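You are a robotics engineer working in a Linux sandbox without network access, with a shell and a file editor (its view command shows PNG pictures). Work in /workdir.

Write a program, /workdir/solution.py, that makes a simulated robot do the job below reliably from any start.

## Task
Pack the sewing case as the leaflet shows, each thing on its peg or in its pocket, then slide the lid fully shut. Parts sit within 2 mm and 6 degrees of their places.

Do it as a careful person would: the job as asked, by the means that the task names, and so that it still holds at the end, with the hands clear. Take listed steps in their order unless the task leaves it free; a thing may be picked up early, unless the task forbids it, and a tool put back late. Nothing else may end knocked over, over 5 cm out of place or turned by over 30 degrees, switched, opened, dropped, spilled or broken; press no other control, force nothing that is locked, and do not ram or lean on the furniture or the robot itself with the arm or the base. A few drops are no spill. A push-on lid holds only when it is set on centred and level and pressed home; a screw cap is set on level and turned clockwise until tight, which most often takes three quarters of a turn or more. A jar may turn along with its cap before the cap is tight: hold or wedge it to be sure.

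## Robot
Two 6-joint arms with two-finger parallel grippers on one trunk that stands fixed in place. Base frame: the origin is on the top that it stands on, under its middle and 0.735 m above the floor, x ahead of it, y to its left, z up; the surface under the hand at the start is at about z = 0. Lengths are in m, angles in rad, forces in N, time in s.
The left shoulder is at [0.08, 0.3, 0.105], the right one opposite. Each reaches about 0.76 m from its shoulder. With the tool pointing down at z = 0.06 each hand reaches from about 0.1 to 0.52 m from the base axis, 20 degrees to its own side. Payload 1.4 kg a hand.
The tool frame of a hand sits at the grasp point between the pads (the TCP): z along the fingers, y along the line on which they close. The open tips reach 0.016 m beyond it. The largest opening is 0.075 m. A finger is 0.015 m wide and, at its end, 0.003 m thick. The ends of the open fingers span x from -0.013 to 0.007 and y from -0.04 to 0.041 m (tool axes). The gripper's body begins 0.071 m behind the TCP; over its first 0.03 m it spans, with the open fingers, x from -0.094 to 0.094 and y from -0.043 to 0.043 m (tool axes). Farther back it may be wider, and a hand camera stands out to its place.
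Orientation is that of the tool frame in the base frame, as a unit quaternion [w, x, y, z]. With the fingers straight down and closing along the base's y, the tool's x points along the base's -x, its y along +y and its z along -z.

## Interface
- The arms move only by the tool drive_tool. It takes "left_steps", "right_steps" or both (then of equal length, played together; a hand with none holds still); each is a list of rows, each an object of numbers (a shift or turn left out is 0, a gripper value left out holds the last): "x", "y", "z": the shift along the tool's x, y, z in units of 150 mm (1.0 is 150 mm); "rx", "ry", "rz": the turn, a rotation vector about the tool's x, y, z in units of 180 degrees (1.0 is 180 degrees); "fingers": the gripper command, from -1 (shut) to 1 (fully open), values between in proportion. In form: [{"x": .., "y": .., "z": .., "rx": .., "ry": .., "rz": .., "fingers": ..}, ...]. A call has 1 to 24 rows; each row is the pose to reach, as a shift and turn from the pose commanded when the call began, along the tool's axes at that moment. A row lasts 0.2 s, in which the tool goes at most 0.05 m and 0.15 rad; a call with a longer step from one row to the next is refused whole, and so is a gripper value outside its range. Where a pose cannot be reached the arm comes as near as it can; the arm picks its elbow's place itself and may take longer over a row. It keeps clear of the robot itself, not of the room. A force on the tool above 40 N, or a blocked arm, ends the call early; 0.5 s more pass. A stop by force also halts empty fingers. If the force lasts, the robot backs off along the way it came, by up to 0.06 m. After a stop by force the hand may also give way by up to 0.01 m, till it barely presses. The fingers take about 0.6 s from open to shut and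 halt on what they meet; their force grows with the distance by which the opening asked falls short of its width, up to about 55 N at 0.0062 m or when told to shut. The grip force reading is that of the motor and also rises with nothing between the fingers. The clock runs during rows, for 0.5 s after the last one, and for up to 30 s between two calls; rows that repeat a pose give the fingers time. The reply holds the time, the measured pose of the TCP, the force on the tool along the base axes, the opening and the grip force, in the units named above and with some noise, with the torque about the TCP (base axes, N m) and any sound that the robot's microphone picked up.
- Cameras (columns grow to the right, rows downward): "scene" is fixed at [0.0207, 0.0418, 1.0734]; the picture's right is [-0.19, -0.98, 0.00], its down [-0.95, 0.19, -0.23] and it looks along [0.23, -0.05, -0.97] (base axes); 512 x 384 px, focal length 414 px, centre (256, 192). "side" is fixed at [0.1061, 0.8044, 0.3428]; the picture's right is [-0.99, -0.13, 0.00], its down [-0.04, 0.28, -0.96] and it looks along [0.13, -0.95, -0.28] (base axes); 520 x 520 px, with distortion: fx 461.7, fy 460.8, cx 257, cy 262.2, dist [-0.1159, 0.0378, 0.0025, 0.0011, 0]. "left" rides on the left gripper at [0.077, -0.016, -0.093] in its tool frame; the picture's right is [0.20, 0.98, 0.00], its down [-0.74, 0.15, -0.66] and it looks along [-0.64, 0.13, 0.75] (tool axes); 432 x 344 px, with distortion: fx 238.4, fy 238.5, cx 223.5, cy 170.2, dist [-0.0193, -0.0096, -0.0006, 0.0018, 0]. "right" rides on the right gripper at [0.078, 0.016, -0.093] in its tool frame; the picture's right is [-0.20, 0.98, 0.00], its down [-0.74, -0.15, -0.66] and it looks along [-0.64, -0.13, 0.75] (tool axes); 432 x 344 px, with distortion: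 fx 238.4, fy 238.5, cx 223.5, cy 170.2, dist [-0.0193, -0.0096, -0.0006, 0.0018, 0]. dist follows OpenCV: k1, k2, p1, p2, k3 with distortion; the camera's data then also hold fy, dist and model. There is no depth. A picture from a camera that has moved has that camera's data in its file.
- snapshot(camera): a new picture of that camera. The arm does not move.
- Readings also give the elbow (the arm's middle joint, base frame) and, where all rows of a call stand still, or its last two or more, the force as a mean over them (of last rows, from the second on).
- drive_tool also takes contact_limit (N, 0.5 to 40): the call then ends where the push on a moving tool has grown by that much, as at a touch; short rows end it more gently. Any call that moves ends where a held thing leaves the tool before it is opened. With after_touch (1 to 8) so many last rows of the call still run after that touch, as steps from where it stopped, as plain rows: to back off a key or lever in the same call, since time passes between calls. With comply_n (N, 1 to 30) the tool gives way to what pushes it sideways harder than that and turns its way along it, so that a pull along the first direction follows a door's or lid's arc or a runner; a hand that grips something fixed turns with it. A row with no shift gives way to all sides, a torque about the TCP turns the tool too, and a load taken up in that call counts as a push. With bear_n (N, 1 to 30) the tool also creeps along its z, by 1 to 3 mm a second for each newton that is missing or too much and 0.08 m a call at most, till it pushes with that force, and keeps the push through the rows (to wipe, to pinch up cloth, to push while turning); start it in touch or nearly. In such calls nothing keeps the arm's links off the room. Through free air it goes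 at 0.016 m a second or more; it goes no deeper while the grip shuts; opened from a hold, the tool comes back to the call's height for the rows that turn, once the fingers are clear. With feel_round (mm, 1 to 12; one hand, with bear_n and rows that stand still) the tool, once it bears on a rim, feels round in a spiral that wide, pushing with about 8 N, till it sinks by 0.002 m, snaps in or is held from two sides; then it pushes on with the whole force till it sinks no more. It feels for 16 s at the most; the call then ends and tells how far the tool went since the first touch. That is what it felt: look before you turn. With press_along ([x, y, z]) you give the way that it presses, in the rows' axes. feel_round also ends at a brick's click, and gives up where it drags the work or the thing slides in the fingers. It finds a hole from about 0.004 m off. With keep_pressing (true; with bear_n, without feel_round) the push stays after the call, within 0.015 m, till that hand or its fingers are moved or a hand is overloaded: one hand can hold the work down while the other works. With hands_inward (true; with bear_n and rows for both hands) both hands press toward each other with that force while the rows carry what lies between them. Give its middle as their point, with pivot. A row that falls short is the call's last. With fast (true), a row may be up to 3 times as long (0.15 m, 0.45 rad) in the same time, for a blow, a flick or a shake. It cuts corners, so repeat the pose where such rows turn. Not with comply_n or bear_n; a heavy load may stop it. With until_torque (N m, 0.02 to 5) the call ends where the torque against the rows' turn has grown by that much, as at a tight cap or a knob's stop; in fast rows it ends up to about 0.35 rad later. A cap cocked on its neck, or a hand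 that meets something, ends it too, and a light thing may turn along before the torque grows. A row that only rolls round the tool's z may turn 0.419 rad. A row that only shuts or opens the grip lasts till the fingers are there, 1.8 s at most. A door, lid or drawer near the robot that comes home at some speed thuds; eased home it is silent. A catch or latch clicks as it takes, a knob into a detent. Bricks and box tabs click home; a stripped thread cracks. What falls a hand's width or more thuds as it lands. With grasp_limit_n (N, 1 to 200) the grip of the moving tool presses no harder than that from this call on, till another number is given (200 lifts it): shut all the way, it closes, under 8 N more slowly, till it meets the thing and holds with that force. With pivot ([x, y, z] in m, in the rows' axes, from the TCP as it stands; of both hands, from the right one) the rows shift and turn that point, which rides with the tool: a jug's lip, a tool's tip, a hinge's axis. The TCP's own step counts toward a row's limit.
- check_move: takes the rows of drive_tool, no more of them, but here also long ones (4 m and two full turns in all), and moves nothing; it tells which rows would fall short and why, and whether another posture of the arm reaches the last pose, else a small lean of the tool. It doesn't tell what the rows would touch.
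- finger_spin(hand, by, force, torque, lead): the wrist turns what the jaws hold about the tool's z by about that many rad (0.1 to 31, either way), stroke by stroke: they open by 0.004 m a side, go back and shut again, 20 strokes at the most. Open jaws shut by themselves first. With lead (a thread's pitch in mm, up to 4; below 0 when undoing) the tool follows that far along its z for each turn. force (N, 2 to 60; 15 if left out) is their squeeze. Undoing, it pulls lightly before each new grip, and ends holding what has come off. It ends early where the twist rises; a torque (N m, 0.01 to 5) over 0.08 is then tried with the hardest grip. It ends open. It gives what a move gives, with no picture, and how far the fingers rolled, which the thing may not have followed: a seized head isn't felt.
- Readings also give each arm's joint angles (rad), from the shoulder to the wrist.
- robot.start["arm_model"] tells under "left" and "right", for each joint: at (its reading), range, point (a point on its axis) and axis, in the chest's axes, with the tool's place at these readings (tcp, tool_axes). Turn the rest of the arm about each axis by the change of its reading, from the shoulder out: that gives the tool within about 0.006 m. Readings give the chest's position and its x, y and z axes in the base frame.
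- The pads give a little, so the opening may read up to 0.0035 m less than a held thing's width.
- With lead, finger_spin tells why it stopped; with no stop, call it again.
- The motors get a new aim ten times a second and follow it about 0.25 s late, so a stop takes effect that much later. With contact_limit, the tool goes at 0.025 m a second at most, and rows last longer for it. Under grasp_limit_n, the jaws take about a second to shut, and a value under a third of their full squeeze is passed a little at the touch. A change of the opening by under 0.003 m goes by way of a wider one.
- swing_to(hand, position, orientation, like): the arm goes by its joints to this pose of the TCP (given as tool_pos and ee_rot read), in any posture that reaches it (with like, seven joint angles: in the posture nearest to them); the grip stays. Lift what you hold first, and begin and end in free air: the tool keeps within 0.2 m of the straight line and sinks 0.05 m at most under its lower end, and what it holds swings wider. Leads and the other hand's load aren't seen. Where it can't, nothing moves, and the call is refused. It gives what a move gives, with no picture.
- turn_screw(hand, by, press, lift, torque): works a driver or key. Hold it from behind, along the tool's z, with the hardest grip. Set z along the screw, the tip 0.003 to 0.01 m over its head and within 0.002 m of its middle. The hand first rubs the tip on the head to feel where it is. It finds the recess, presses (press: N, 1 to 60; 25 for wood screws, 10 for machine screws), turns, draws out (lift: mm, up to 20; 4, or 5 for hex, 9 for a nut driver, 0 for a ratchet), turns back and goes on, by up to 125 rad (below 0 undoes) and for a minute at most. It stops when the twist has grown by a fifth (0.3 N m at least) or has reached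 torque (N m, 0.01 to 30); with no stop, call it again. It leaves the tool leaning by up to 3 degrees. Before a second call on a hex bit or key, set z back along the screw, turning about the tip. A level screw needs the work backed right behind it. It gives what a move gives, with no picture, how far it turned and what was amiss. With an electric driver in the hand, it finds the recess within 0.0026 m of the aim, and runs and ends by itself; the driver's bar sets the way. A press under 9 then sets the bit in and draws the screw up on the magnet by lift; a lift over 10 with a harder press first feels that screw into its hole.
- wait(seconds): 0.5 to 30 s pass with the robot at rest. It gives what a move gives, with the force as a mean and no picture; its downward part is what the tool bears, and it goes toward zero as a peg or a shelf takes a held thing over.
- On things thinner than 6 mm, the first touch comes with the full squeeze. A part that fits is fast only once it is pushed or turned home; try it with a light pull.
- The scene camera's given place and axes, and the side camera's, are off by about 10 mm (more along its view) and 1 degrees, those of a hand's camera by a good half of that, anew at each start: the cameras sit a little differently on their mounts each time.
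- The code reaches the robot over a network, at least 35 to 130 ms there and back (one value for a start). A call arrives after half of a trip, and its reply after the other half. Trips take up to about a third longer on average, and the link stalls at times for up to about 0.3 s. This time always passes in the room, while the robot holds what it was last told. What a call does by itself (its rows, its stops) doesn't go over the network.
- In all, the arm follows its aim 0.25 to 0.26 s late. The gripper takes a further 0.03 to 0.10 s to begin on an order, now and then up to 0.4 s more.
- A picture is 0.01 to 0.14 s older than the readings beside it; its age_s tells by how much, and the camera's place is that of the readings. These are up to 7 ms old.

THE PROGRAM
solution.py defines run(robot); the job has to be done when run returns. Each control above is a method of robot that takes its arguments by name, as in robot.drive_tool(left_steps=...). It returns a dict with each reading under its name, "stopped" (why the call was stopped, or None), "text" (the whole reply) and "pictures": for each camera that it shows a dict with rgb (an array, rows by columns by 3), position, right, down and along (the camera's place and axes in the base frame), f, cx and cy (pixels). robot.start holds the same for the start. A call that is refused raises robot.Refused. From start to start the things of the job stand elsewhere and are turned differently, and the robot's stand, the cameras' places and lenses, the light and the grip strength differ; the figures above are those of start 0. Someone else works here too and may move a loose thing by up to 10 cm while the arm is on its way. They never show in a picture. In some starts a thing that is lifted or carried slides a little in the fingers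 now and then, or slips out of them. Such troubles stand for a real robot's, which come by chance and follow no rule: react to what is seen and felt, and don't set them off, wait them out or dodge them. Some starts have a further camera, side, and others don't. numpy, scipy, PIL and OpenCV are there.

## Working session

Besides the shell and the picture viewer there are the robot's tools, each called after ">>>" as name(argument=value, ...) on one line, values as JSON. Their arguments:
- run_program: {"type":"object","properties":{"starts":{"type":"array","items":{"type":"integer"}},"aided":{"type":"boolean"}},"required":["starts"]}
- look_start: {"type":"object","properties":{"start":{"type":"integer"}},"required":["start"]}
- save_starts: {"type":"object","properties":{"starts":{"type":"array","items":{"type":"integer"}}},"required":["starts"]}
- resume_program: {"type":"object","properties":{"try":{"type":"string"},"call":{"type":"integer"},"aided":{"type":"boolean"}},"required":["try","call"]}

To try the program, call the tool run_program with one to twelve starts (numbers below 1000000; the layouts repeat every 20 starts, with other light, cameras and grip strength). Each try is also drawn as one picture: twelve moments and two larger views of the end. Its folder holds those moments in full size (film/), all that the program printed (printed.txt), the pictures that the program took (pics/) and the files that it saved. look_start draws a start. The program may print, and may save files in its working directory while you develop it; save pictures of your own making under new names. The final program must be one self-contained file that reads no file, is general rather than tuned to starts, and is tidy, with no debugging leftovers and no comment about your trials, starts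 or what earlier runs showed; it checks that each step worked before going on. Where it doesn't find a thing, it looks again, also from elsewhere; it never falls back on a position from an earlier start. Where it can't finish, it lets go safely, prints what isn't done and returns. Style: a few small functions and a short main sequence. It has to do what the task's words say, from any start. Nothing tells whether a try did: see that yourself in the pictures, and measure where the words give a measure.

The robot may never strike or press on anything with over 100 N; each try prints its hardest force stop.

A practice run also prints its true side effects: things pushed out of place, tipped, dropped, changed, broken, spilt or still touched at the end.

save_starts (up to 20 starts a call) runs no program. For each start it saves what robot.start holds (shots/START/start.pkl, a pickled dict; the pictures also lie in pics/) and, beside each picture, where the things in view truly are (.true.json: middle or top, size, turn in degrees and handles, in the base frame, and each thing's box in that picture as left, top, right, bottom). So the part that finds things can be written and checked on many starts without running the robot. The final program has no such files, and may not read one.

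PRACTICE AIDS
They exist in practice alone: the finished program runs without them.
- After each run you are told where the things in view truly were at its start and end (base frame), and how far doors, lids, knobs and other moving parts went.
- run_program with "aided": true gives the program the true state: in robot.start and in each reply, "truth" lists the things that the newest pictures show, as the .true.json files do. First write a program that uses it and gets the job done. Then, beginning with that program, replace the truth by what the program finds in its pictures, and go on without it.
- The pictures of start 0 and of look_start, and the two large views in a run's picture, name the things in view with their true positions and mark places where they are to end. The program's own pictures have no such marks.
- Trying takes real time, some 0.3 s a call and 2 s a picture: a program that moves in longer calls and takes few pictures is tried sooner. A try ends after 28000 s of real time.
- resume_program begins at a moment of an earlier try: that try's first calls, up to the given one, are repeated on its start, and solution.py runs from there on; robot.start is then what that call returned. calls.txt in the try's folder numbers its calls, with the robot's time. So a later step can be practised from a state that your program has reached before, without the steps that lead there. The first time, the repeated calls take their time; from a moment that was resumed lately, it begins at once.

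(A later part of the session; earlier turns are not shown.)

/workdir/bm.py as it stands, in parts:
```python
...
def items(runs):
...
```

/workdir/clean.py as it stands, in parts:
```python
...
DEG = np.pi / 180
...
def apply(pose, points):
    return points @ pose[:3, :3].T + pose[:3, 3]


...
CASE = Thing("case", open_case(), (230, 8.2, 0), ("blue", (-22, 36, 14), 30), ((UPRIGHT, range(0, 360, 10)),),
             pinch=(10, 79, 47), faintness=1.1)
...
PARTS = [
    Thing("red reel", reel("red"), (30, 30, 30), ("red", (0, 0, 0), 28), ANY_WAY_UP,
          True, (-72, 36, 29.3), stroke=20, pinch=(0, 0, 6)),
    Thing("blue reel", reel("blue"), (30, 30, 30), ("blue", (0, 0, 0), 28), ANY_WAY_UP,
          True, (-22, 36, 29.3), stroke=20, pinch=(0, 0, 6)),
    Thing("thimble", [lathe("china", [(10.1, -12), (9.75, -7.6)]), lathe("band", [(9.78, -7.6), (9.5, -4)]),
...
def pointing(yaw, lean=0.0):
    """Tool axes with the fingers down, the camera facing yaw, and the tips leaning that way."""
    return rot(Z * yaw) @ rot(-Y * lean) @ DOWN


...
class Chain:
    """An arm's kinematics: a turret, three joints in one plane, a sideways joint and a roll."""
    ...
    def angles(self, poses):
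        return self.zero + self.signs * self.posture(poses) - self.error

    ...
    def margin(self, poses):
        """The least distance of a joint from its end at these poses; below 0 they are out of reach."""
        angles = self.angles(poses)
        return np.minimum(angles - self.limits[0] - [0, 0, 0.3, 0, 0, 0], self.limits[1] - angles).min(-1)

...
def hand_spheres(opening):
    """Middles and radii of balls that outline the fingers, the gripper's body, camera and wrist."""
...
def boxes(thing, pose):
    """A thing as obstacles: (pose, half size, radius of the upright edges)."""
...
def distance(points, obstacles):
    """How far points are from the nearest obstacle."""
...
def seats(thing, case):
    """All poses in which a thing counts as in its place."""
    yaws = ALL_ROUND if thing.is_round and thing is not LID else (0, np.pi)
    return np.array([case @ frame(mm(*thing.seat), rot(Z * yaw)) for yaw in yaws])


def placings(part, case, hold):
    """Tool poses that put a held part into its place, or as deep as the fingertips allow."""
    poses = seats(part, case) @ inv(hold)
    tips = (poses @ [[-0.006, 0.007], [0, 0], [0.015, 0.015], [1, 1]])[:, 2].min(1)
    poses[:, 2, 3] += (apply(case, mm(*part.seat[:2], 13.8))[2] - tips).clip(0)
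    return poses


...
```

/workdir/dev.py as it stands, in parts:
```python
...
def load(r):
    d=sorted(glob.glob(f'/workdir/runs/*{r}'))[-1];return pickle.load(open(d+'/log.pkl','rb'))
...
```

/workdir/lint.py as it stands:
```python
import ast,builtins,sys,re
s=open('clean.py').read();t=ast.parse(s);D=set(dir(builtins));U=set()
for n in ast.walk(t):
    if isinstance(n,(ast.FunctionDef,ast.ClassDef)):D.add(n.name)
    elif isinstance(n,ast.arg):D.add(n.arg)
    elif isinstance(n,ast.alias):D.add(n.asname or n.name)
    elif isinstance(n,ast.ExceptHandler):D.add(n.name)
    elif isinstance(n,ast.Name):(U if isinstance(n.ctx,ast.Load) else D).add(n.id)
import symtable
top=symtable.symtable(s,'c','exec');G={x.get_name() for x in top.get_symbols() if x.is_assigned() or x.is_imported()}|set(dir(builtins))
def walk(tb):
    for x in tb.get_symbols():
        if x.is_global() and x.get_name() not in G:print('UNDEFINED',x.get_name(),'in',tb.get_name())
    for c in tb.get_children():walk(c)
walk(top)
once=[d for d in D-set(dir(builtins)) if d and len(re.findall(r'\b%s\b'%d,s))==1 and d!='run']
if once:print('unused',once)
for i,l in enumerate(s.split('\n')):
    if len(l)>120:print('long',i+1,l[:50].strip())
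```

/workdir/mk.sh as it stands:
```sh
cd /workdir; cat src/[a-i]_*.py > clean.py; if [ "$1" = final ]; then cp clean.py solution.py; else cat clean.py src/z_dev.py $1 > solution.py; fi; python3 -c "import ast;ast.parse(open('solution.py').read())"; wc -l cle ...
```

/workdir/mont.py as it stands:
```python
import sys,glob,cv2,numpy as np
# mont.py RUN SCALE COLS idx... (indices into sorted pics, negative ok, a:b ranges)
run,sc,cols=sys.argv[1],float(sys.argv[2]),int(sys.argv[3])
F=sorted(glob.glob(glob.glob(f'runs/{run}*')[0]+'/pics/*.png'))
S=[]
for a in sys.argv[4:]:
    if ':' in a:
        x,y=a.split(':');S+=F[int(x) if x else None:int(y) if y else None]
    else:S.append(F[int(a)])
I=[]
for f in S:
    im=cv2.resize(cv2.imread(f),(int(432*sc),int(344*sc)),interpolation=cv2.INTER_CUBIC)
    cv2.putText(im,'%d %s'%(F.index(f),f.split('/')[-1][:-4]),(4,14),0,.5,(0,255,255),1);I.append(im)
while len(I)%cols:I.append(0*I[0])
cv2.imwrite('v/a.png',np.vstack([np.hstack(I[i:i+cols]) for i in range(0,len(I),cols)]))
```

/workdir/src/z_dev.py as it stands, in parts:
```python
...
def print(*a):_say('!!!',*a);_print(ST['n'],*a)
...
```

View /workdir/runs/034_start207/film.png

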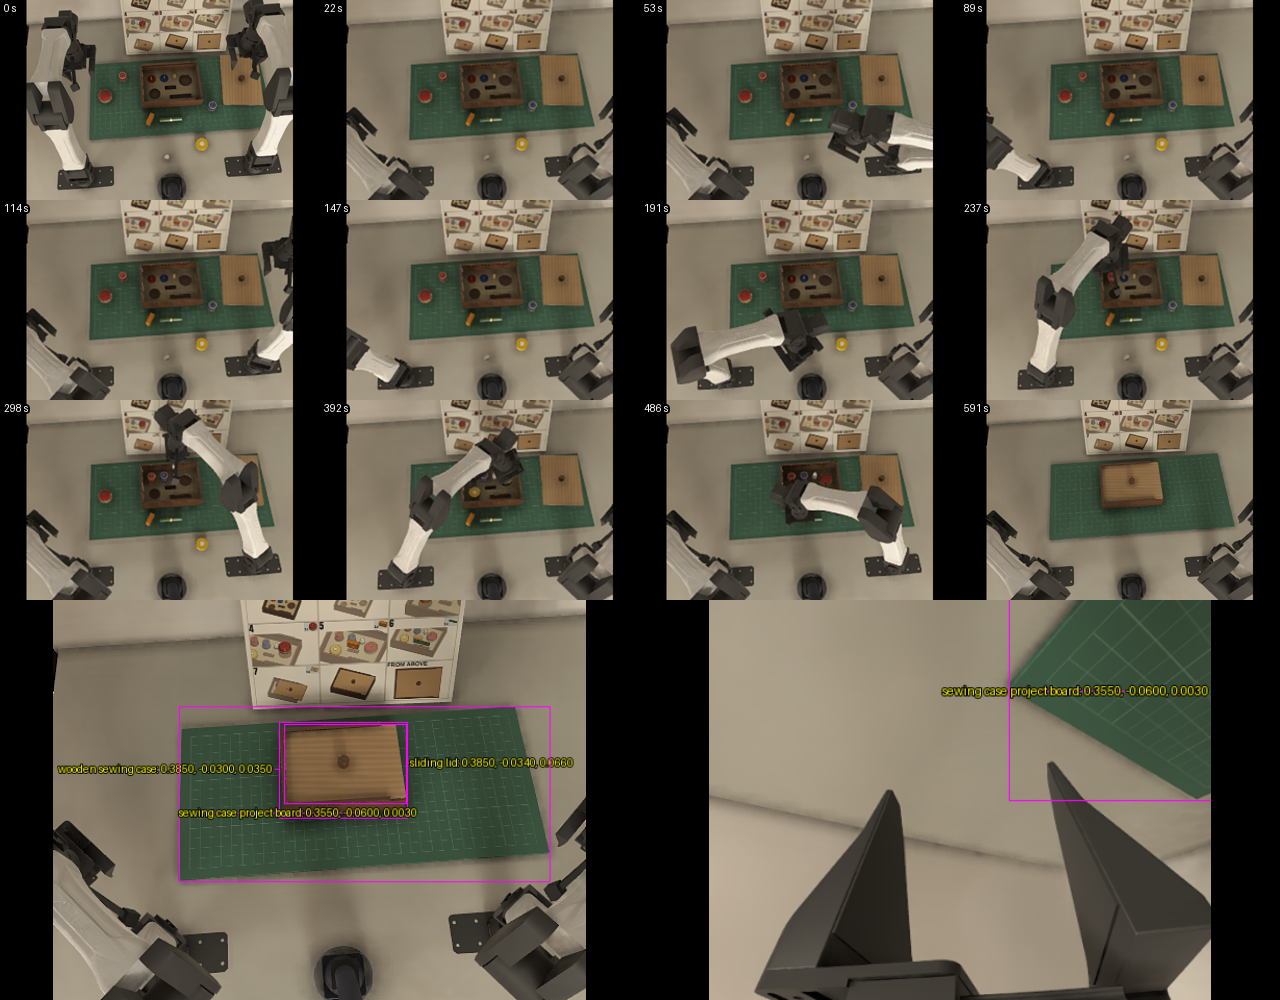

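```bash
cd /workdir && python3 mont.py 034_start207 1.3 2 -12:-8 && cp v/a.png v/b.png && python3 mont.py 034_start209 1.0 4 17:37 && cat ed.py | head -40; cat src/z_dev.py | head -120
```

```text
def sub(f,*pairs):
    import glob
    p=glob.glob(f'/workdir/src/{f}*.py')[0];s=open(p).read()
    for a,b in zip(pairs[::2],pairs[1::2]):
        assert s.count(a)==1,(s.count(a),a);s=s.replace(a,b)
    open(p,'w').write(s)
def redef(f,name,text):
    "replace a def (top level or method) by text"
    import glob,ast
    p=glob.glob(f'/workdir/src/{f}*.py')[0];s=open(p).read();L=s.split('\n')
    n=[x for x in ast.walk(ast.parse(s)) if isinstance(x,ast.FunctionDef) and x.name==name];assert len(n)==1,name
    L[n[0].lineno-1:n[0].end_lineno]=text.strip('\n').split('\n');open(p,'w').write('\n'.join(L))


# ================================================================ DEV OVERLAY
import pickle,time,traceback,sys
np.set_printoptions(precision=1,suppress=True,linewidth=200)
LOG=[];ST={'n':0,'bench':None,'truth':{},'moves':[]}
def _p(T):return '-' if T is None else '%s h%.0f t%.1f'%(T[:3,3]*1000,heading(T[:3,0])/DEG,min(tilt(T),np.pi-tilt(T))/DEG)
OUT=open('trace.txt','w');_print=print
def _say(*a):_print('%3d'%ST['n'],*a,file=OUT,flush=True)
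def print(*a):_say('!!!',*a);_print(ST['n'],*a)
def _state():
    b=ST['bench']
    return b and dict(poses={t.name:p.copy() for t,p in b.poses.items()},mat=b.mat,err=b.scene_error,gains=b.gains,busy=[a.name for a in b.busy],packed=[t.name for t in b.packed],sightings=[(int(c is b.arms[1].chain),r,s) for c,r,s in b.sightings],arms={a.name:dict(load=a.load and a.load.name,hold=a.hold,source=a.source,error=a.chain.error.copy(),mount=(0,a.mount),gains=a.gains,pose=a.pose,opening=a.opening) for a in b.arms})
class _Robot:
    def __init__(s,r):s.r=r;s.start=r.start;s.Refused=r.Refused
    def __getattr__(s,n):
        def f(**k):
            if LOG and 'after' not in LOG[-1]:LOG[-1]['after']=_state()
            if ST['bench'] and n!='check_move':ST.setdefault('states',{})[ST['n']]=_state()
            if len(LOG)>MAXPICS:raise SystemError('too many pictures')
            ST['n']+=1;x=getattr(s.r,n)(**k)
            if n=='snapshot':
                ST['truth'].update({t['name']:t for t in x.get('truth',[])})
                LOG.append(dict(n=ST['n'],cam=k['camera'],pic=x['pictures'][k['camera']],before=_state(),truth=dict(ST['truth']),why=[f.name for f in traceback.extract_stack()[:-1] if f.name not in('g','run','look')][-3:]))
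                _say('pic',len(LOG)-1,k['camera'])
            elif n!='check_move':
                ST['moves'].append((ST['n'],n,k,{a:b for a,b in x.items() if a not in('pictures','truth')}))
                if x['stopped']:_say('STOPPED',x['stopped'])
                for a in x:
                    if 'sound' in a or 'heard' in a or 'micro' in a:_say('SOUND',x[a])
            return x
        return f
def _wrap(o,n,post=None,pre=None):
    f=o[n] if isinstance(o,dict) else getattr(o,n)
    def g(*a,**k):
        try:pre and pre(*a,**k)
        except Exception as e:_say('LOGERR',n,repr(e))
        r=f(*a,**k)
        try:post and post(r,*a,**k)
        except Exception as e:_say('LOGERR',n,repr(e))
        return r
    o.__setitem__(n,g) if isinstance(o,dict) else setattr(o,n,g)
G=globals();MAXPICS=130
def _m(r,v,t,*a,**k):ST['m0']=ST.get('m');ST['m']=r;ST['best']=max(ST.get('best',0),r[0])
_wrap(G,'measure',_m)
def _z(*a,**k):ST['best']=0
_wrap(Bench,'spot',lambda r,b,v,t,*a:(r or ST['best']>.3) and _say('  spot',t.name,r,'%.2f'%ST['best'],_p(b.poses.get(t))),_z)
_wrap(Bench,'track',lambda r,b,v,t,*a:ST['best'] and _say('  track',t.name,r,'%.2f'%ST['best'],_p(b.poses.get(t))),_z)
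_wrap(Bench,'locate',None,lambda b,t,*a:_say('locate',t.name))
_wrap(Bench,'calibrate',lambda r,b:_say('cal',*[a.chain.error/DEG for a in b.arms],_p(b.poses[CASE])))
_wrap(Bench,'survey',lambda r,b:_say('scene error',b.scene_error*1000,'mat',np.array(b.mat).ravel()*1000))
_wrap(Bench,'__init__',lambda r,b,x:ST.update(bench=b))
_wrap(G,'refine_held',lambda r,v,t,*a:_say('  held %.2f'%r[0],r[1][:3,3]*1000,'axis',np.arcsin(r[1][:2,2])/DEG))
_wrap(Bench,'cheapest',lambda r,b,o:_say(' no option of',len(o)) if not r else r.opening<.075 and _say(' grip',r.arm.name,_p(r.tool),'open %.0f cost %.1f'%(r.opening*1000,r.cost)))
_wrap(G,'take',lambda r,b,t,*a:_say(' took',t.name,'w %.1f'%(r.opening*1000),r.hold[:3,3]*1000,'axis',np.arcsin(r.hold[:2,2])/DEG))
_wrap(G,'choose_rest',lambda r,*a:_say(' rest',_p(r)))
_wrap(G,'looks_seated',lambda r,b,v,t:_say('  seated',t.name,r,'%.2f'%ST['m'][0],_p(inv(seats(t,b.poses[CASE])[0])@ST['m'][1])))
def _s0(*a):ST['s']=ST['n']
_wrap(Arm,'settle',lambda r,a,g,t:t<.0015 and _say('   settle',ST['n']-ST['s'],(a.pose-g)[:3,3]*1000),_s0)
def _w0(a,g,*x):ST['w']=g
_wrap(G,'lower_in',lambda r,*a:(_say(' lower_in',r),ST.pop('w')),_w0)
_wrap(Arm,'follow',lambda r,a,*x,**k:'w' in ST and _say('    at',(a.pose-ST['w'])[:3,3]*1000,'F',a.reply[a.name+'_ft_force']))
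MARKS={}
def _mark(b,t=LID):MARKS[t.name]=(ST['n'],_state());_say('=====',t.name,'cpu %.0f'%time.process_time())
_wrap(G,'persist',None,lambda b,s,t:_mark(b,t))
def _lid(r,b,a):
    if a.load is LID:
        E=inv(b.poses[CASE])@b.poses[LID];E=E@turn(Z*np.pi*(E[0,0]<0));_say('   LID',E[:3,3]*1000-LID.seat,rotvec(E)/DEG,'gap %.1f'%(lid_gap(b)*1000))
_wrap(G,'watch_load_and_case',_lid)
_wrap(Arm,'follow',lambda r,a,g,*x:'lid' in MARKS and len(g)>4 and _say('    miss',ST['bench'].poses[CASE][:3,:3].T@(a.pose-g[-1])[:3,3]*1000,ST['bench'].poses[CASE][:3,:3].T@rotvec(a.pose@inv(g[-1]))/DEG,'F',a.reply[a.name+'_ft_force']))
_wrap(G,'is_shut',lambda r,b:_say(' is_shut',r,'%.2f %.2f'%(ST['m0'][0],ST['m'][0]),(inv(ST['m0'][1])@ST['m'][1])[:3,3]*1000-LID.seat,'felt gap %.1f'%(lid_gap(b)*1000)))
_run=run
def run(robot):
    try:_run(_Robot(robot))
    except Exception:print(traceback.format_exc()[-300:])
    if LOG and 'after' not in LOG[-1]:LOG[-1]['after']=_state()
    _say('END pics',len(LOG),'cpu %.0f'%time.process_time())
    pickle.dump(dict(log=LOG,moves=ST['moves'],marks=MARKS,states=ST.get('states'),model={k:robot.start.get(k) for k in('arm_model','chest position')}),open('log.pkl','wb'))
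```

View /workdir/v/b.png

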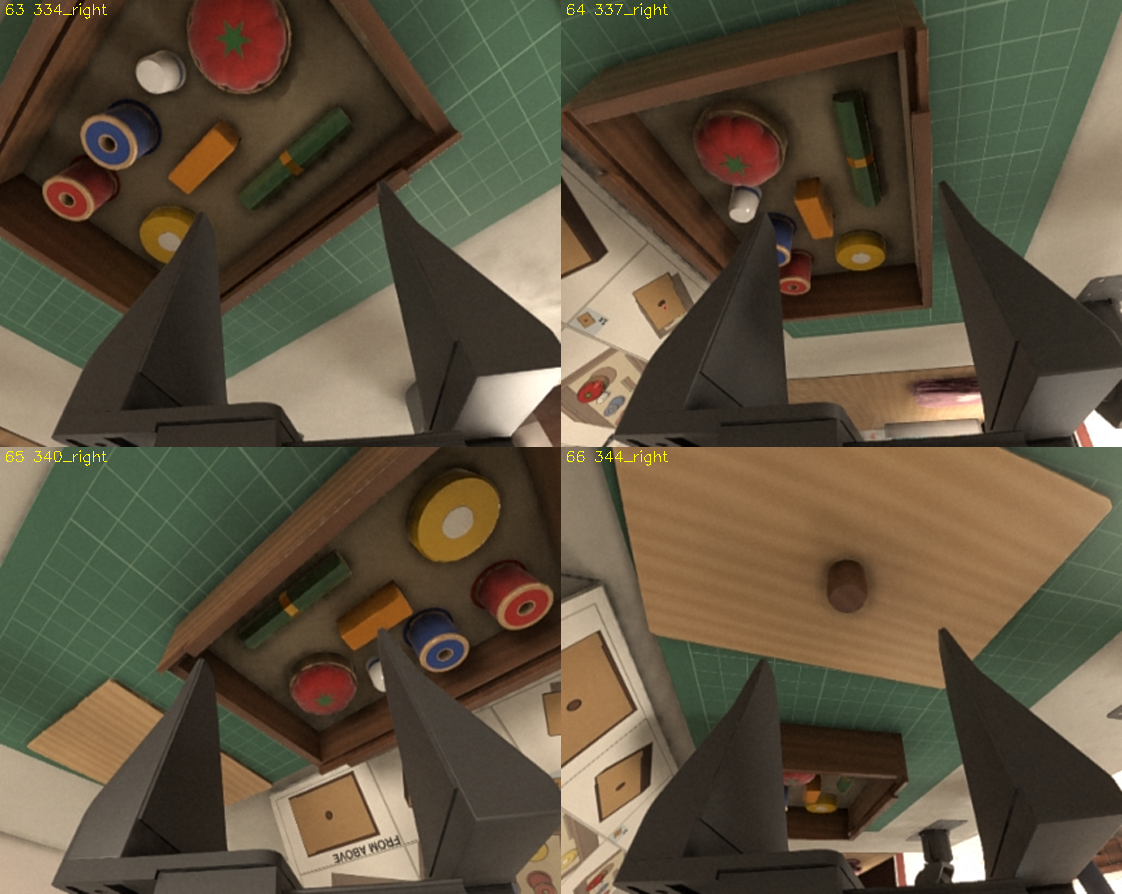

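View /workdir/v/a.png

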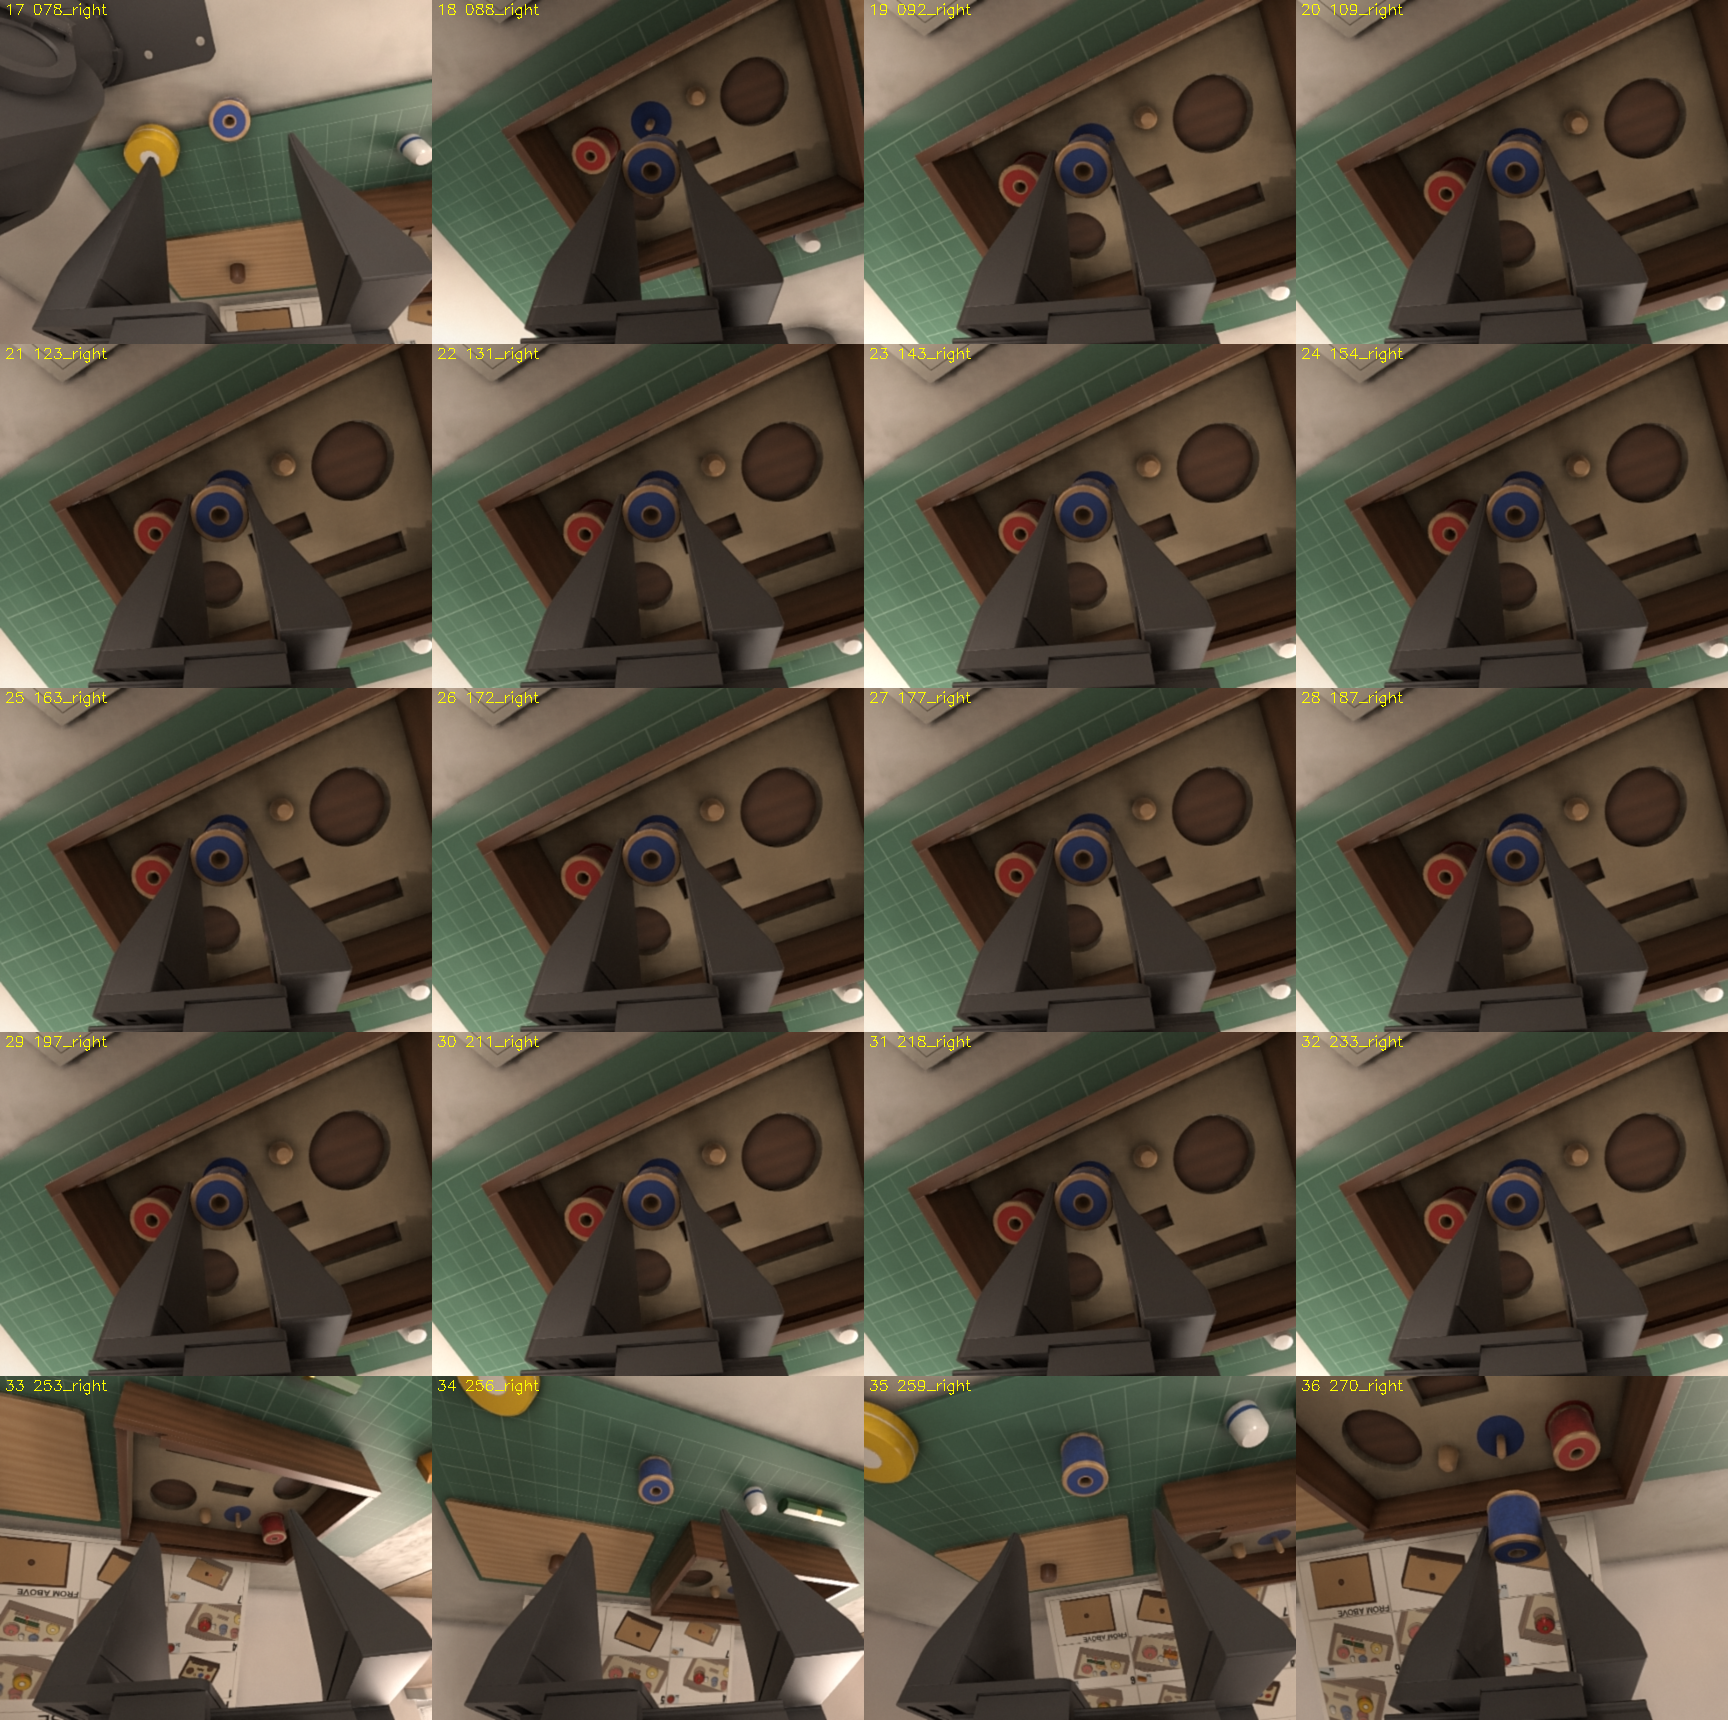

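```bash
cd /workdir && cp clean.py old/final_v3.py && sh mk.sh
```

```text
1666 clean.py
```

>>> run_program(starts=[209,203], aided=true)

```text
start 209: the program ran to its end; ended at 724 s after 469 calls; force stops 0; side effects: none; picture: runs/035_start209/film.png
truly, at the start (base frame, m): wooden sewing case middle [0.335, 0.02, 0.035], turned -90.0 degrees; red cotton reel middle [0.404, 0.18, 0.021], turned 96.0 degrees; blue cotton reel middle [0.135, -0.2, 0.019], turned 61.0 degrees; china thimble middle [0.201, -0.047, 0.018], turned -151.0 degrees; tomato pincushion middle [0.157, 0.18, 0.023], turned -99.0 degrees; round pocket tape middle [0.152, -0.273, 0.017], turned -19.0 degrees; beeswax block middle [0.228, 0.225, 0.02], turned -43.0 degrees; green needle case middle [0.2, 0.03, 0.014], turned -177.0 degrees; sliding lid middle [0.365, -0.238, 0.019], turned -90.0 degrees; sewing case leaflet middle [0.597, -0.086, 0.133], turned -90.0 degrees; sewing case project board middle [0.305, -0.01, 0.003], turned -90.0 degrees
truly, at the end (base frame, m): wooden sewing case middle [0.335, 0.02, 0.035], turned -90.0 degrees; red cotton reel middle [0.371, 0.092, 0.035], turned -41.0 degrees; blue cotton reel middle [0.371, 0.042, 0.035], turned -152.0 degrees; china thimble middle [0.375, -0.001, 0.032], turned 118.0 degrees; tomato pincushion middle [0.357, -0.041, 0.029], turned -80.0 degrees; round pocket tape middle [0.307, 0.084, 0.023], turned -137.0 degrees; beeswax block middle [0.329, 0.02, 0.026], turned -90.0 degrees; green needle case middle [0.289, -0.016, 0.022], turned -163.0 degrees; sliding lid middle [0.336, 0.016, 0.066], turned -90.0 degrees; folded pink t-shirt middle [0.197, 0.795, 0.031], turned -89.0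 degrees; folded pink t-shirt middle [0.2, 0.799, 0.01], turned -91.0 degrees; sewing case project board middle [0.305, -0.01, 0.003], turned -90.0 degrees
209 Trying again: the blue reel does not go in

start 203: the program ran to its end; ended at 539 s after 331 calls; force stops 0; side effects: none; picture: runs/035_start203/film.png
truly, at the start (base frame, m): wooden sewing case middle [0.385, -0.03, 0.035], turned -90.0 degrees; red cotton reel middle [0.41, 0.378, 0.015], turned 102.0 degrees; blue cotton reel middle [0.198, -0.389, 0.021], turned 9.0 degrees; china thimble middle [0.288, 0.278, 0.018], turned -141.0 degrees; tomato pincushion middle [0.479, 0.284, 0.023], turned -104.0 degrees; round pocket tape middle [0.117, -0.044, 0.011], turned -107.0 degrees; beeswax block middle [0.221, 0.17, 0.02], turned -37.0 degrees; green needle case middle [0.25, -0.02, 0.014], turned -175.0 degrees; sliding lid middle [0.4, -0.312, 0.019], turned 94.0 degrees; sewing case project board middle [0.355, -0.06, 0.003], turned -90.0 degrees; sewing case leaflet middle [0.631, -0.016, 0.133], turned -89.0 degrees
truly, at the end (base frame, m): wooden sewing case middle [0.385, -0.03, 0.035], turned -90.0 degrees; red cotton reel middle [0.421, 0.042, 0.035], turned -16.0 degrees; blue cotton reel middle [0.421, -0.008, 0.035], turned 97.0 degrees; china thimble middle [0.425, -0.051, 0.032], turned -114.0 degrees; tomato pincushion middle [0.407, -0.092, 0.029], turned -179.0 degrees; round pocket tape middle [0.357, 0.034, 0.023], turned -73.0 degrees; beeswax block middle [0.379, -0.03, 0.026], turned -90.0 degrees; green needle case middle [0.339, -0.066, 0.022], turned -163.0 degrees; sliding lid middle [0.385, -0.034, 0.066], turned 90.0 degrees; folded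 pink t-shirt middle [0.247, 0.745, 0.031], turned -89.0 degrees; folded pink t-shirt middle [0.25, 0.749, 0.01], turned -91.0 degrees; sewing case project board middle [0.355, -0.06, 0.003], turned -90.0 degrees
53 Trying again: the fingers missed the red reel
```

```bash
cd /workdir && sed -n '/===== blue reel/,/===== thimble/p' runs/035_start209/trace.txt | cut -c1-170 | head -90; echo; sed -n '/===== red reel/,/===== blue/p' runs/035_start203/trace.txt | cut -c1-170 | head -40
```

```text
 60 ===== blue reel cpu 38
 60 cal [-0.2  1.3 -1.   1.7  1.5  2. ] [ 0.9 -0.6  0.6 -1.8  0.2  3.3] [337.2  22.4   6.2] h-88 t0.0
 62  grip right [ 130.6 -204.7   36.9] h-166 t6.0 open 46 cost 2.4
 64 pic 13 right
 64   spot tape True 0.82 [ 156.8 -274.6   16.5] h-0 t0.9
 64   spot blue reel True 0.62 [ 137.  -200.8   18. ] h0 t11.3
 65  grip right [ 137.2 -201.1   32.8] h-180 t8.9 open 46 cost 1.6
 68    settle 1 [-0.  -0.7 -0.4]
 69  took blue reel w 29.3 [-2.1  0.  14.3] axis [20.3 -0. ]
 72 pic 14 right
 72   held 0.65 [-2.3  0.2 12.9] axis [23.3 -0.3]
 72   track case True 0.73 [340.3  23.6  10.4] h-89 t0.1
 76 pic 15 right
 76   held 0.69 [-2.8  0.2 12.7] axis [25.4 -0.5]
 76   track case True 0.71 [340.8  23.5  11.2] h-89 t0.1
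 77     at [-1.1 -0.2 18.5] F [0.3, 0.2, 0.8]
 78     at [-0.1 -1.1 19.3] F [0.5, -0.6, -1.5]
 79     at [ 0.4  0.5 19.5] F [0.9, 1.8, -0.9]
 80     at [-1.3  0.3 21.6] F [0.0, -0.5, -0.9]
 81     at [ 0.3  1.3 18.7] F [1.1, 0.9, 1.0]
 82     at [ 0.7 -0.3 19. ] F [0.5, 2.1, -1.8]
 83     at [-0.7 -0.8 21.7] F [-0.1, 0.8, -1.2]
 84     at [-0.8  0.8 21.9] F [0.6, 2.8, 0.6]
 85     at [-0.5  0.2 18.6] F [0.7, 2.2, 1.1]
 85    settle 9 [-0.5  0.2 -3.4]
 86     at [-0.6  1.2 15.6] F [-2.0, -3.8, 1.8]
 87     at [-0.9  1.4  7.1] F [-0.4, 0.0, 8.2]
 87  lower_in False
 91 pic 16 right
 91   held 0.69 [-3.   0.2 12.7] axis [25.8 -0.4]
 91   track case True 0.70 [340.1  24.1  11.3] h-89 t0.3
 92     at [-0.6  0.4 21.1] F [0.8, 1.2, -0.4]
 93     at [ 0.5 -0.2 20.8] F [1.0, 1.2, 0.5]
 94     at [-0.1 -1.7 20.3] F [0.9, 0.5, -0.6]
 95     at [ 0.8 -0.4 21.3] F [1.5, 2.3, -0.6]
 96     at [-0.6 -1.  21.9] F [1.1, 2.0, -0.8]
 97     at [ 0.  -0.3 21.2] F [-1.2, -1.0, 0.2]
 97    settle 6 [ 0.  -0.3 -0.8]
 98     at [-0.8  0.  11.3] F [1.2, 1.0, 0.8]
 99     at [-0.4 -0.5  7.5] F [0.1, 2.0, 10.2]
 99  lower_in False
101 pic 17 right
101   held 0.68 [-3.1  0.2 12.8] axis [26.  -0.4]
101   track case True 0.70 [340.5  23.9  11.1] h-89 t0.3
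102     at [-0.2 -1.3 22.9] F [0.3, 0.4, 0.0]
103     at [-0.2  1.3 22.1] F [0.9, 2.9, -0.3]
104     at [ 0.3  0.4 21.7] F [0.0, -0.2, 0.6]
104    settle 3 [ 0.3  0.4 -0.3]
105     at [-0.7  0.8 12.6] F [-0.2, 0.5, 1.4]
106     at [-0.8  0.7  8. ] F [0.5, 2.9, 11.3]
106  lower_in False
109 pic 18 right
109   held 0.68 [-3.1  0.2 12.8] axis [26.1 -0.4]
109   track case True 0.71 [340.   24.6  10.9] h-89 t0.3
110     at [ 1.2  1.8 24.9] F [0.7, -0.3, 0.4]
111     at [-0.9 -1.4 19.6] F [-0.1, -1.1, -0.8]
112     at [-0.  -1.9 20.2] F [0.4, 1.2, -0.5]
113     at [-0.5  0.2 22.2] F [0.6, 2.3, 0.2]
113    settle 4 [-0.5  0.2  0.2]
114     at [-1.  -0.7 13.7] F [0.0, 0.1, 1.4]
115     at [-0.6 -1.3  8.2] F [1.0, 2.9, 10.5]
115  lower_in False
118 pic 19 right
118   held 0.68 [-3.   0.2 12.7] axis [25.8 -0.3]
118   track case True 0.71 [340.1  24.4  11.1] h-89 t0.2
119     at [ 0.2 -0.3 21.3] F [1.4, 1.2, -0.7]
119    settle 1 [ 0.2 -0.3 -0.7]
120     at [ 0.2  0.5 13.8] F [0.5, -0.6, 1.3]
121     at [0.3 0.1 7.8] F [1.0, 2.3, 9.5]
121  lower_in False
124 pic 20 right
124   held 0.69 [-3.1  0.2 12.8] axis [26.  -0.3]
124   track case True 0.73 [339.7  24.5  10.9] h-89 t0.2
125     at [ 0.1 -0.3 21.1] F [0.2, 1.5, 0.7]
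125    settle 1 [ 0.1 -0.3 -0.9]
126     at [-1.   0.1 12.4] F [0.6, -0.4, 1.3]
127     at [-1.7  0.1  8.2] F [0.6, 2.5, 10.5]
127  lower_in False
131 pic 21 right
131   held 0.69 [-3.1  0.2 12.7] axis [26.1 -0.3]
131   track case True 0.72 [340.4  24.   11.1] h-89 t0.2
132     at [ 0.6  1.  22.5] F [0.6, 0.7, 0.1]
133     at [ 0.7  0.2 22.4] F [1.0, 3.3, 0.4]
134     at [-0.5 -0.5 20.8] F [1.3, 0.9, -0.4]
135     at [-0.2 -0.3 21.1] F [-0.8, 0.8, -0.2]
135    settle 4 [-0.2 -0.3 -0.9]
136     at [-0.2 -0.7 15.8] F [-0.5, 0.0, 2.7]
137     at [-0.2 -1.   8.6] F [0.5, 2.0, 10.3]
137  lower_in False
141 pic 22 right

 43 ===== red reel cpu 42
 43 cal [ 0.1  0.7 -0.6  0.4  0.8 -0.1] [-0.4 -1.2  1.4 -2.5 -2.4 -0.4] [388.8 -29.1   7. ] h-88 t0.2
 44  grip left [404.4 377.3  30. ] h-165 t10.0 open 46 cost 0.4
 46 pic 12 left
 46   spot red reel True 0.60 [409.7 382.7  13.6] h0 t1.4
 47  grip left [408.2 382.3  28.5] h-165 t10.0 open 46 cost 0.4
 50    settle 1 [ 0.1 -0.6  0.2]
 53 !!! Trying again: the fingers missed the red reel
 53 locate case
 56 pic 13 left
 56   track case True 0.69 [389.8 -28.6   7.5] h-88 t1.1
 56 locate red reel
 59 pic 14 left
 59   spot red reel True 0.64 [359.4 376.   14.4] h-1 t1.6
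 59 cal [-0.2  1.1 -1.1  1.   0.5 -1. ] [-0.1 -1.1  1.2 -2.5 -2.2  0.4] [388.5 -27.6   6.4] h-88 t0.5
 60  grip left [358.1 375.2  29.2] h-150 t10.0 open 46 cost 0.4
 62 pic 15 left
 62   spot red reel True 0.62 [359.5 377.   14.7] h1 t1.1
 63  grip left [358.2 376.2  29.5] h-150 t10.0 open 46 cost 0.4
 68    settle 1 [-0.   0.1 -1.2]
 69  took red reel w 28.6 [ 0.8 -0.  13.7] axis [-9.8 -0. ]
 71 pic 16 left
 71   held 0.76 [ 0.6  0.1 17.6] axis [-9.2 -0.1]
 71   track case True 0.73 [385.2 -27.2   4.3] h-89 t0.6
 77 pic 17 left
 77   held 0.74 [ 0.5  0.1 17.7] axis [-9.3 -0.1]
 77   track case True 0.66 [386.3 -27.8   5.1] h-89 t0.6
 78     at [ 0.2  0.  19.6] F [3.4, -1.6, 0.0]
 79     at [-0.1 -0.1 20.5] F [3.1, -1.9, 0.7]
 80     at [ 0.2  0.7 20.6] F [2.4, -0.3, -0.9]
 81     at [-0.1  0.2 21.1] F [0.1, -1.0, 0.3]
 81    settle 4 [-0.1  0.2 -0.9]
 82     at [-0.4 -0.3 12. ] F [1.0, -1.6, 1.2]
 83     at [-0.4 -0.6 -1.5] F [3.0, -2.5, 6.2]
 83  lower_in True
 88 pic 18 left
 88   track case True 0.68 [385.8 -26.7   5.3] h-89 t0.6
 88   seated red reel True 0.62 [-0.2 -0.1 -0.1] h0 t0.7
 91 pic 19 left
 91   track case True 0.75 [388.3 -27.7   5.4] h-88 t0.5
```

```bash
cd /workdir && cat > t209.py <<'E'
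import pickle
from clean import *
np.set_printoptions(precision=1,suppress=True,linewidth=200)
L=pickle.load(open('runs/035_start209/log.pkl','rb'))
for k in (15,16,20):
    s=L['log'][k]['after'];a=s['arms']['right'];case=s['poses']['case']
    P=placings(PARTS[1],case,a['hold']);g=P[np.argmin(norm(P-a['pose'],axis=(1,2)))]
    pts,r=hand_spheres(a['opening'])
    for name,obs in (('case',boxes(CASE,case)),('red',boxes(PARTS[0],seats(PARTS[0],case)[0]))):
        d=distance(apply(g,pts),obs)-r;i=d.argsort()[:3]
        print(k,name,d[i]*1000,pts[i].ravel()*1000)
    ch=Chain(L['model']['arm_model']['right'],L['model']['chest position']);ch.error=a['error']
    print(' margin',ch.margin(g),ch.angles(g)/DEG, ch.limits/DEG)
    print({k:v for k,v in L['log'][k]['truth']['blue cotton reel'].items() if k!='box'})
E
python3 t209.py
```

```text
15 case [6.2 6.3 6.5] [-84.   36.  -76.  -84.   21.6 -76.  -84.    7.2 -76. ]
15 red [10.5 11.2 11.4] [ -9.2 -21.9  -9.  -11.9 -23.8 -14.9  -6.6 -20.8  -3.2]
 margin 0.14710046283197498 [  60.2   35.7   82.5   56.1  114.1 -109.6] [[-148.  -88.    2.  -88.    2. -118.]
 [ 173.  118.  175.   88.  178.  118.]]
{'name': 'blue cotton reel', 'centre': [0.371, 0.041, 0.058], 'size': [0.03, 0.03, 0.03], 'yaw': -136.0, 'tilt': 3, 'foot_top_z': [0.042, 0.073]}
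16 case [5.6 5.7 5.8] [-84.   36.  -76.  -84.   21.6 -76.  -84.    7.2 -76. ]
16 red [10.5 11.2 11.5] [ -9.2 -21.9  -9.  -11.9 -23.8 -14.9  -6.6 -20.8  -3.2]
 margin 0.14712888370544808 [  60.4   35.6   82.8   55.8  114.4 -109.6] [[-148.  -88.    2.  -88.    2. -118.]
 [ 173.  118.  175.   88.  178.  118.]]
{'name': 'blue cotton reel', 'centre': [0.371, 0.042, 0.058], 'size': [0.03, 0.03, 0.03], 'yaw': -136.0, 'tilt': 1, 'foot_top_z': [0.042, 0.073]}
20 case [5.4 5.5 5.6] [-84.   36.  -76.  -84.   21.6 -76.  -84.    7.2 -76. ]
20 red [10.6 11.2 11.5] [ -9.2 -21.9  -9.  -11.9 -23.8 -14.9  -6.6 -20.8  -3.2]
 margin 0.14383565930140074 [  60.5   35.6   82.8   55.8  114.6 -109.8] [[-148.  -88.    2.  -88.    2. -118.]
 [ 173.  118.  175.   88.  178.  118.]]
{'name': 'blue cotton reel', 'centre': [0.371, 0.041, 0.062], 'size': [0.03, 0.03, 0.03], 'yaw': -136.0, 'tilt': 0, 'foot_top_z': [0.047, 0.077]}
```

```bash
cd /workdir && sed -n 60,100p runs/035_start209/calls.txt; wc -l runs/035_start209/calls.txt; tail -1 runs/035_start209/trace.txt; ls *.py
```

```text
60 132.9 s snapshot
61 138.2 s drive_tool
62 138.3 s check_move
63 142.1 s drive_tool
64 142.1 s snapshot
65 144.5 s check_move
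66 145.9 s drive_tool
67 147.1 s drive_tool
68 148.3 s drive_tool
69 151.3 s drive_tool
70 156.9 s drive_tool
71 159.4 s drive_tool
72 159.4 s snapshot
73 161.8 s drive_tool
74 163.4 s drive_tool
75 164.9 s drive_tool
76 165.0 s snapshot
77 167.4 s drive_tool
78 168.4 s drive_tool
79 169.9 s drive_tool
80 171.0 s drive_tool
81 172.5 s drive_tool
82 173.5 s drive_tool
83 174.9 s drive_tool
84 176.0 s drive_tool
85 177.5 s drive_tool
86 178.8 s drive_tool
87 181.3 s drive_tool
88 182.5 s drive_tool
89 183.5 s drive_tool
90 184.5 s drive_tool
91 184.5 s snapshot
92 186.6 s drive_tool
93 187.6 s drive_tool
94 188.6 s drive_tool
95 189.6 s drive_tool
96 190.7 s drive_tool
97 191.6 s drive_tool
98 193.0 s drive_tool
99 194.8 s drive_tool
100 196.0 s drive_tool
469 runs/035_start209/calls.txt
469 END pics 74 cpu 118
ba.py
ba_c.py
ba_f.py
ba_i.py
bm.py
cb.py
clean.py
cv_.py
dev.py
drop.py
ed.py
hb.py
hv.py
lb.py
lint.py
mc.py
mc2.py
mont.py
odd.py
pb.py
plan_test.py
res.py
resume_part.py
sb.py
seat2.py
seatb.py
sh2.py
show.py
shutb.py
solution.py
sp.py
t.py
t2.py
t209.py
util.py
x1.py
```

```bash
cd /workdir && cat > x2.py <<'E'

def run(robot):
    robot.snapshot(camera='right');robot.snapshot(camera='side')
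    for pos,yaw,lean in (((0.16,0.17,0.13),-40,25),((0.30,0.24,0.12),-95,30)):
        R=pointing(yaw*DEG,lean*DEG)
        try:
            robot.swing_to(hand='left',position=list(pos),orientation=np.roll(Rotation.from_matrix(R).as_quat(),1).tolist())
            robot.snapshot(camera='left')
        except robot.Refused as e:print(e)
E
sh mk.sh x2.py
```

```text
1666 clean.py
```

>>> resume_program(try="035_start209", call=87)

```text
start 209: the program ran to its end; ended at 185 s after 6 calls; force stops 0; side effects: sc blue is still touched; sc case is still touched; picture: runs/036_start209/film.png
truly, at the start (base frame, m): wooden sewing case middle [0.335, 0.02, 0.035], turned -90.0 degrees; red cotton reel middle [0.404, 0.18, 0.021], turned 96.0 degrees; blue cotton reel middle [0.135, -0.2, 0.019], turned 61.0 degrees; china thimble middle [0.201, -0.047, 0.018], turned -151.0 degrees; tomato pincushion middle [0.157, 0.18, 0.023], turned -99.0 degrees; round pocket tape middle [0.152, -0.273, 0.017], turned -19.0 degrees; beeswax block middle [0.228, 0.225, 0.02], turned -43.0 degrees; green needle case middle [0.2, 0.03, 0.014], turned -177.0 degrees; sliding lid middle [0.365, -0.238, 0.019], turned -90.0 degrees; sewing case leaflet middle [0.597, -0.086, 0.133], turned -90.0 degrees; sewing case project board middle [0.305, -0.01, 0.003], turned -90.0 degrees
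truly, at the end (base frame, m): wooden sewing case middle [0.335, 0.02, 0.035], turned -90.0 degrees; red cotton reel middle [0.371, 0.092, 0.035], turned -41.0 degrees; blue cotton reel middle [0.371, 0.042, 0.044], turned -136.0 degrees; china thimble middle [0.201, -0.047, 0.018], turned -151.0 degrees; tomato pincushion middle [0.157, 0.18, 0.023], turned -99.0 degrees; round pocket tape middle [0.152, -0.273, 0.017], turned -19.0 degrees; beeswax block middle [0.228, 0.225, 0.02], turned -43.0 degrees; green needle case middle [0.2, 0.03, 0.014], turned -177.0 degrees; sliding lid middle [0.365, -0.238, 0.019], turned -90.0 degrees; sewing case project board middle [0.305, -0.01, 0.003], turned -90.0 degrees; sewing case leaflet middle [0.597, -0.086, 0.133], turned -90.0 degrees
```

```bash
cd /workdir && ls runs/036_start209/pics | tail -10; python3 mont.py 036_start209 2.0 2 -4:
```

```text
110_right.json
110_right.png
111_side.json
111_side.png
113_left.json
113_left.png
115_left.json
115_left.png
```

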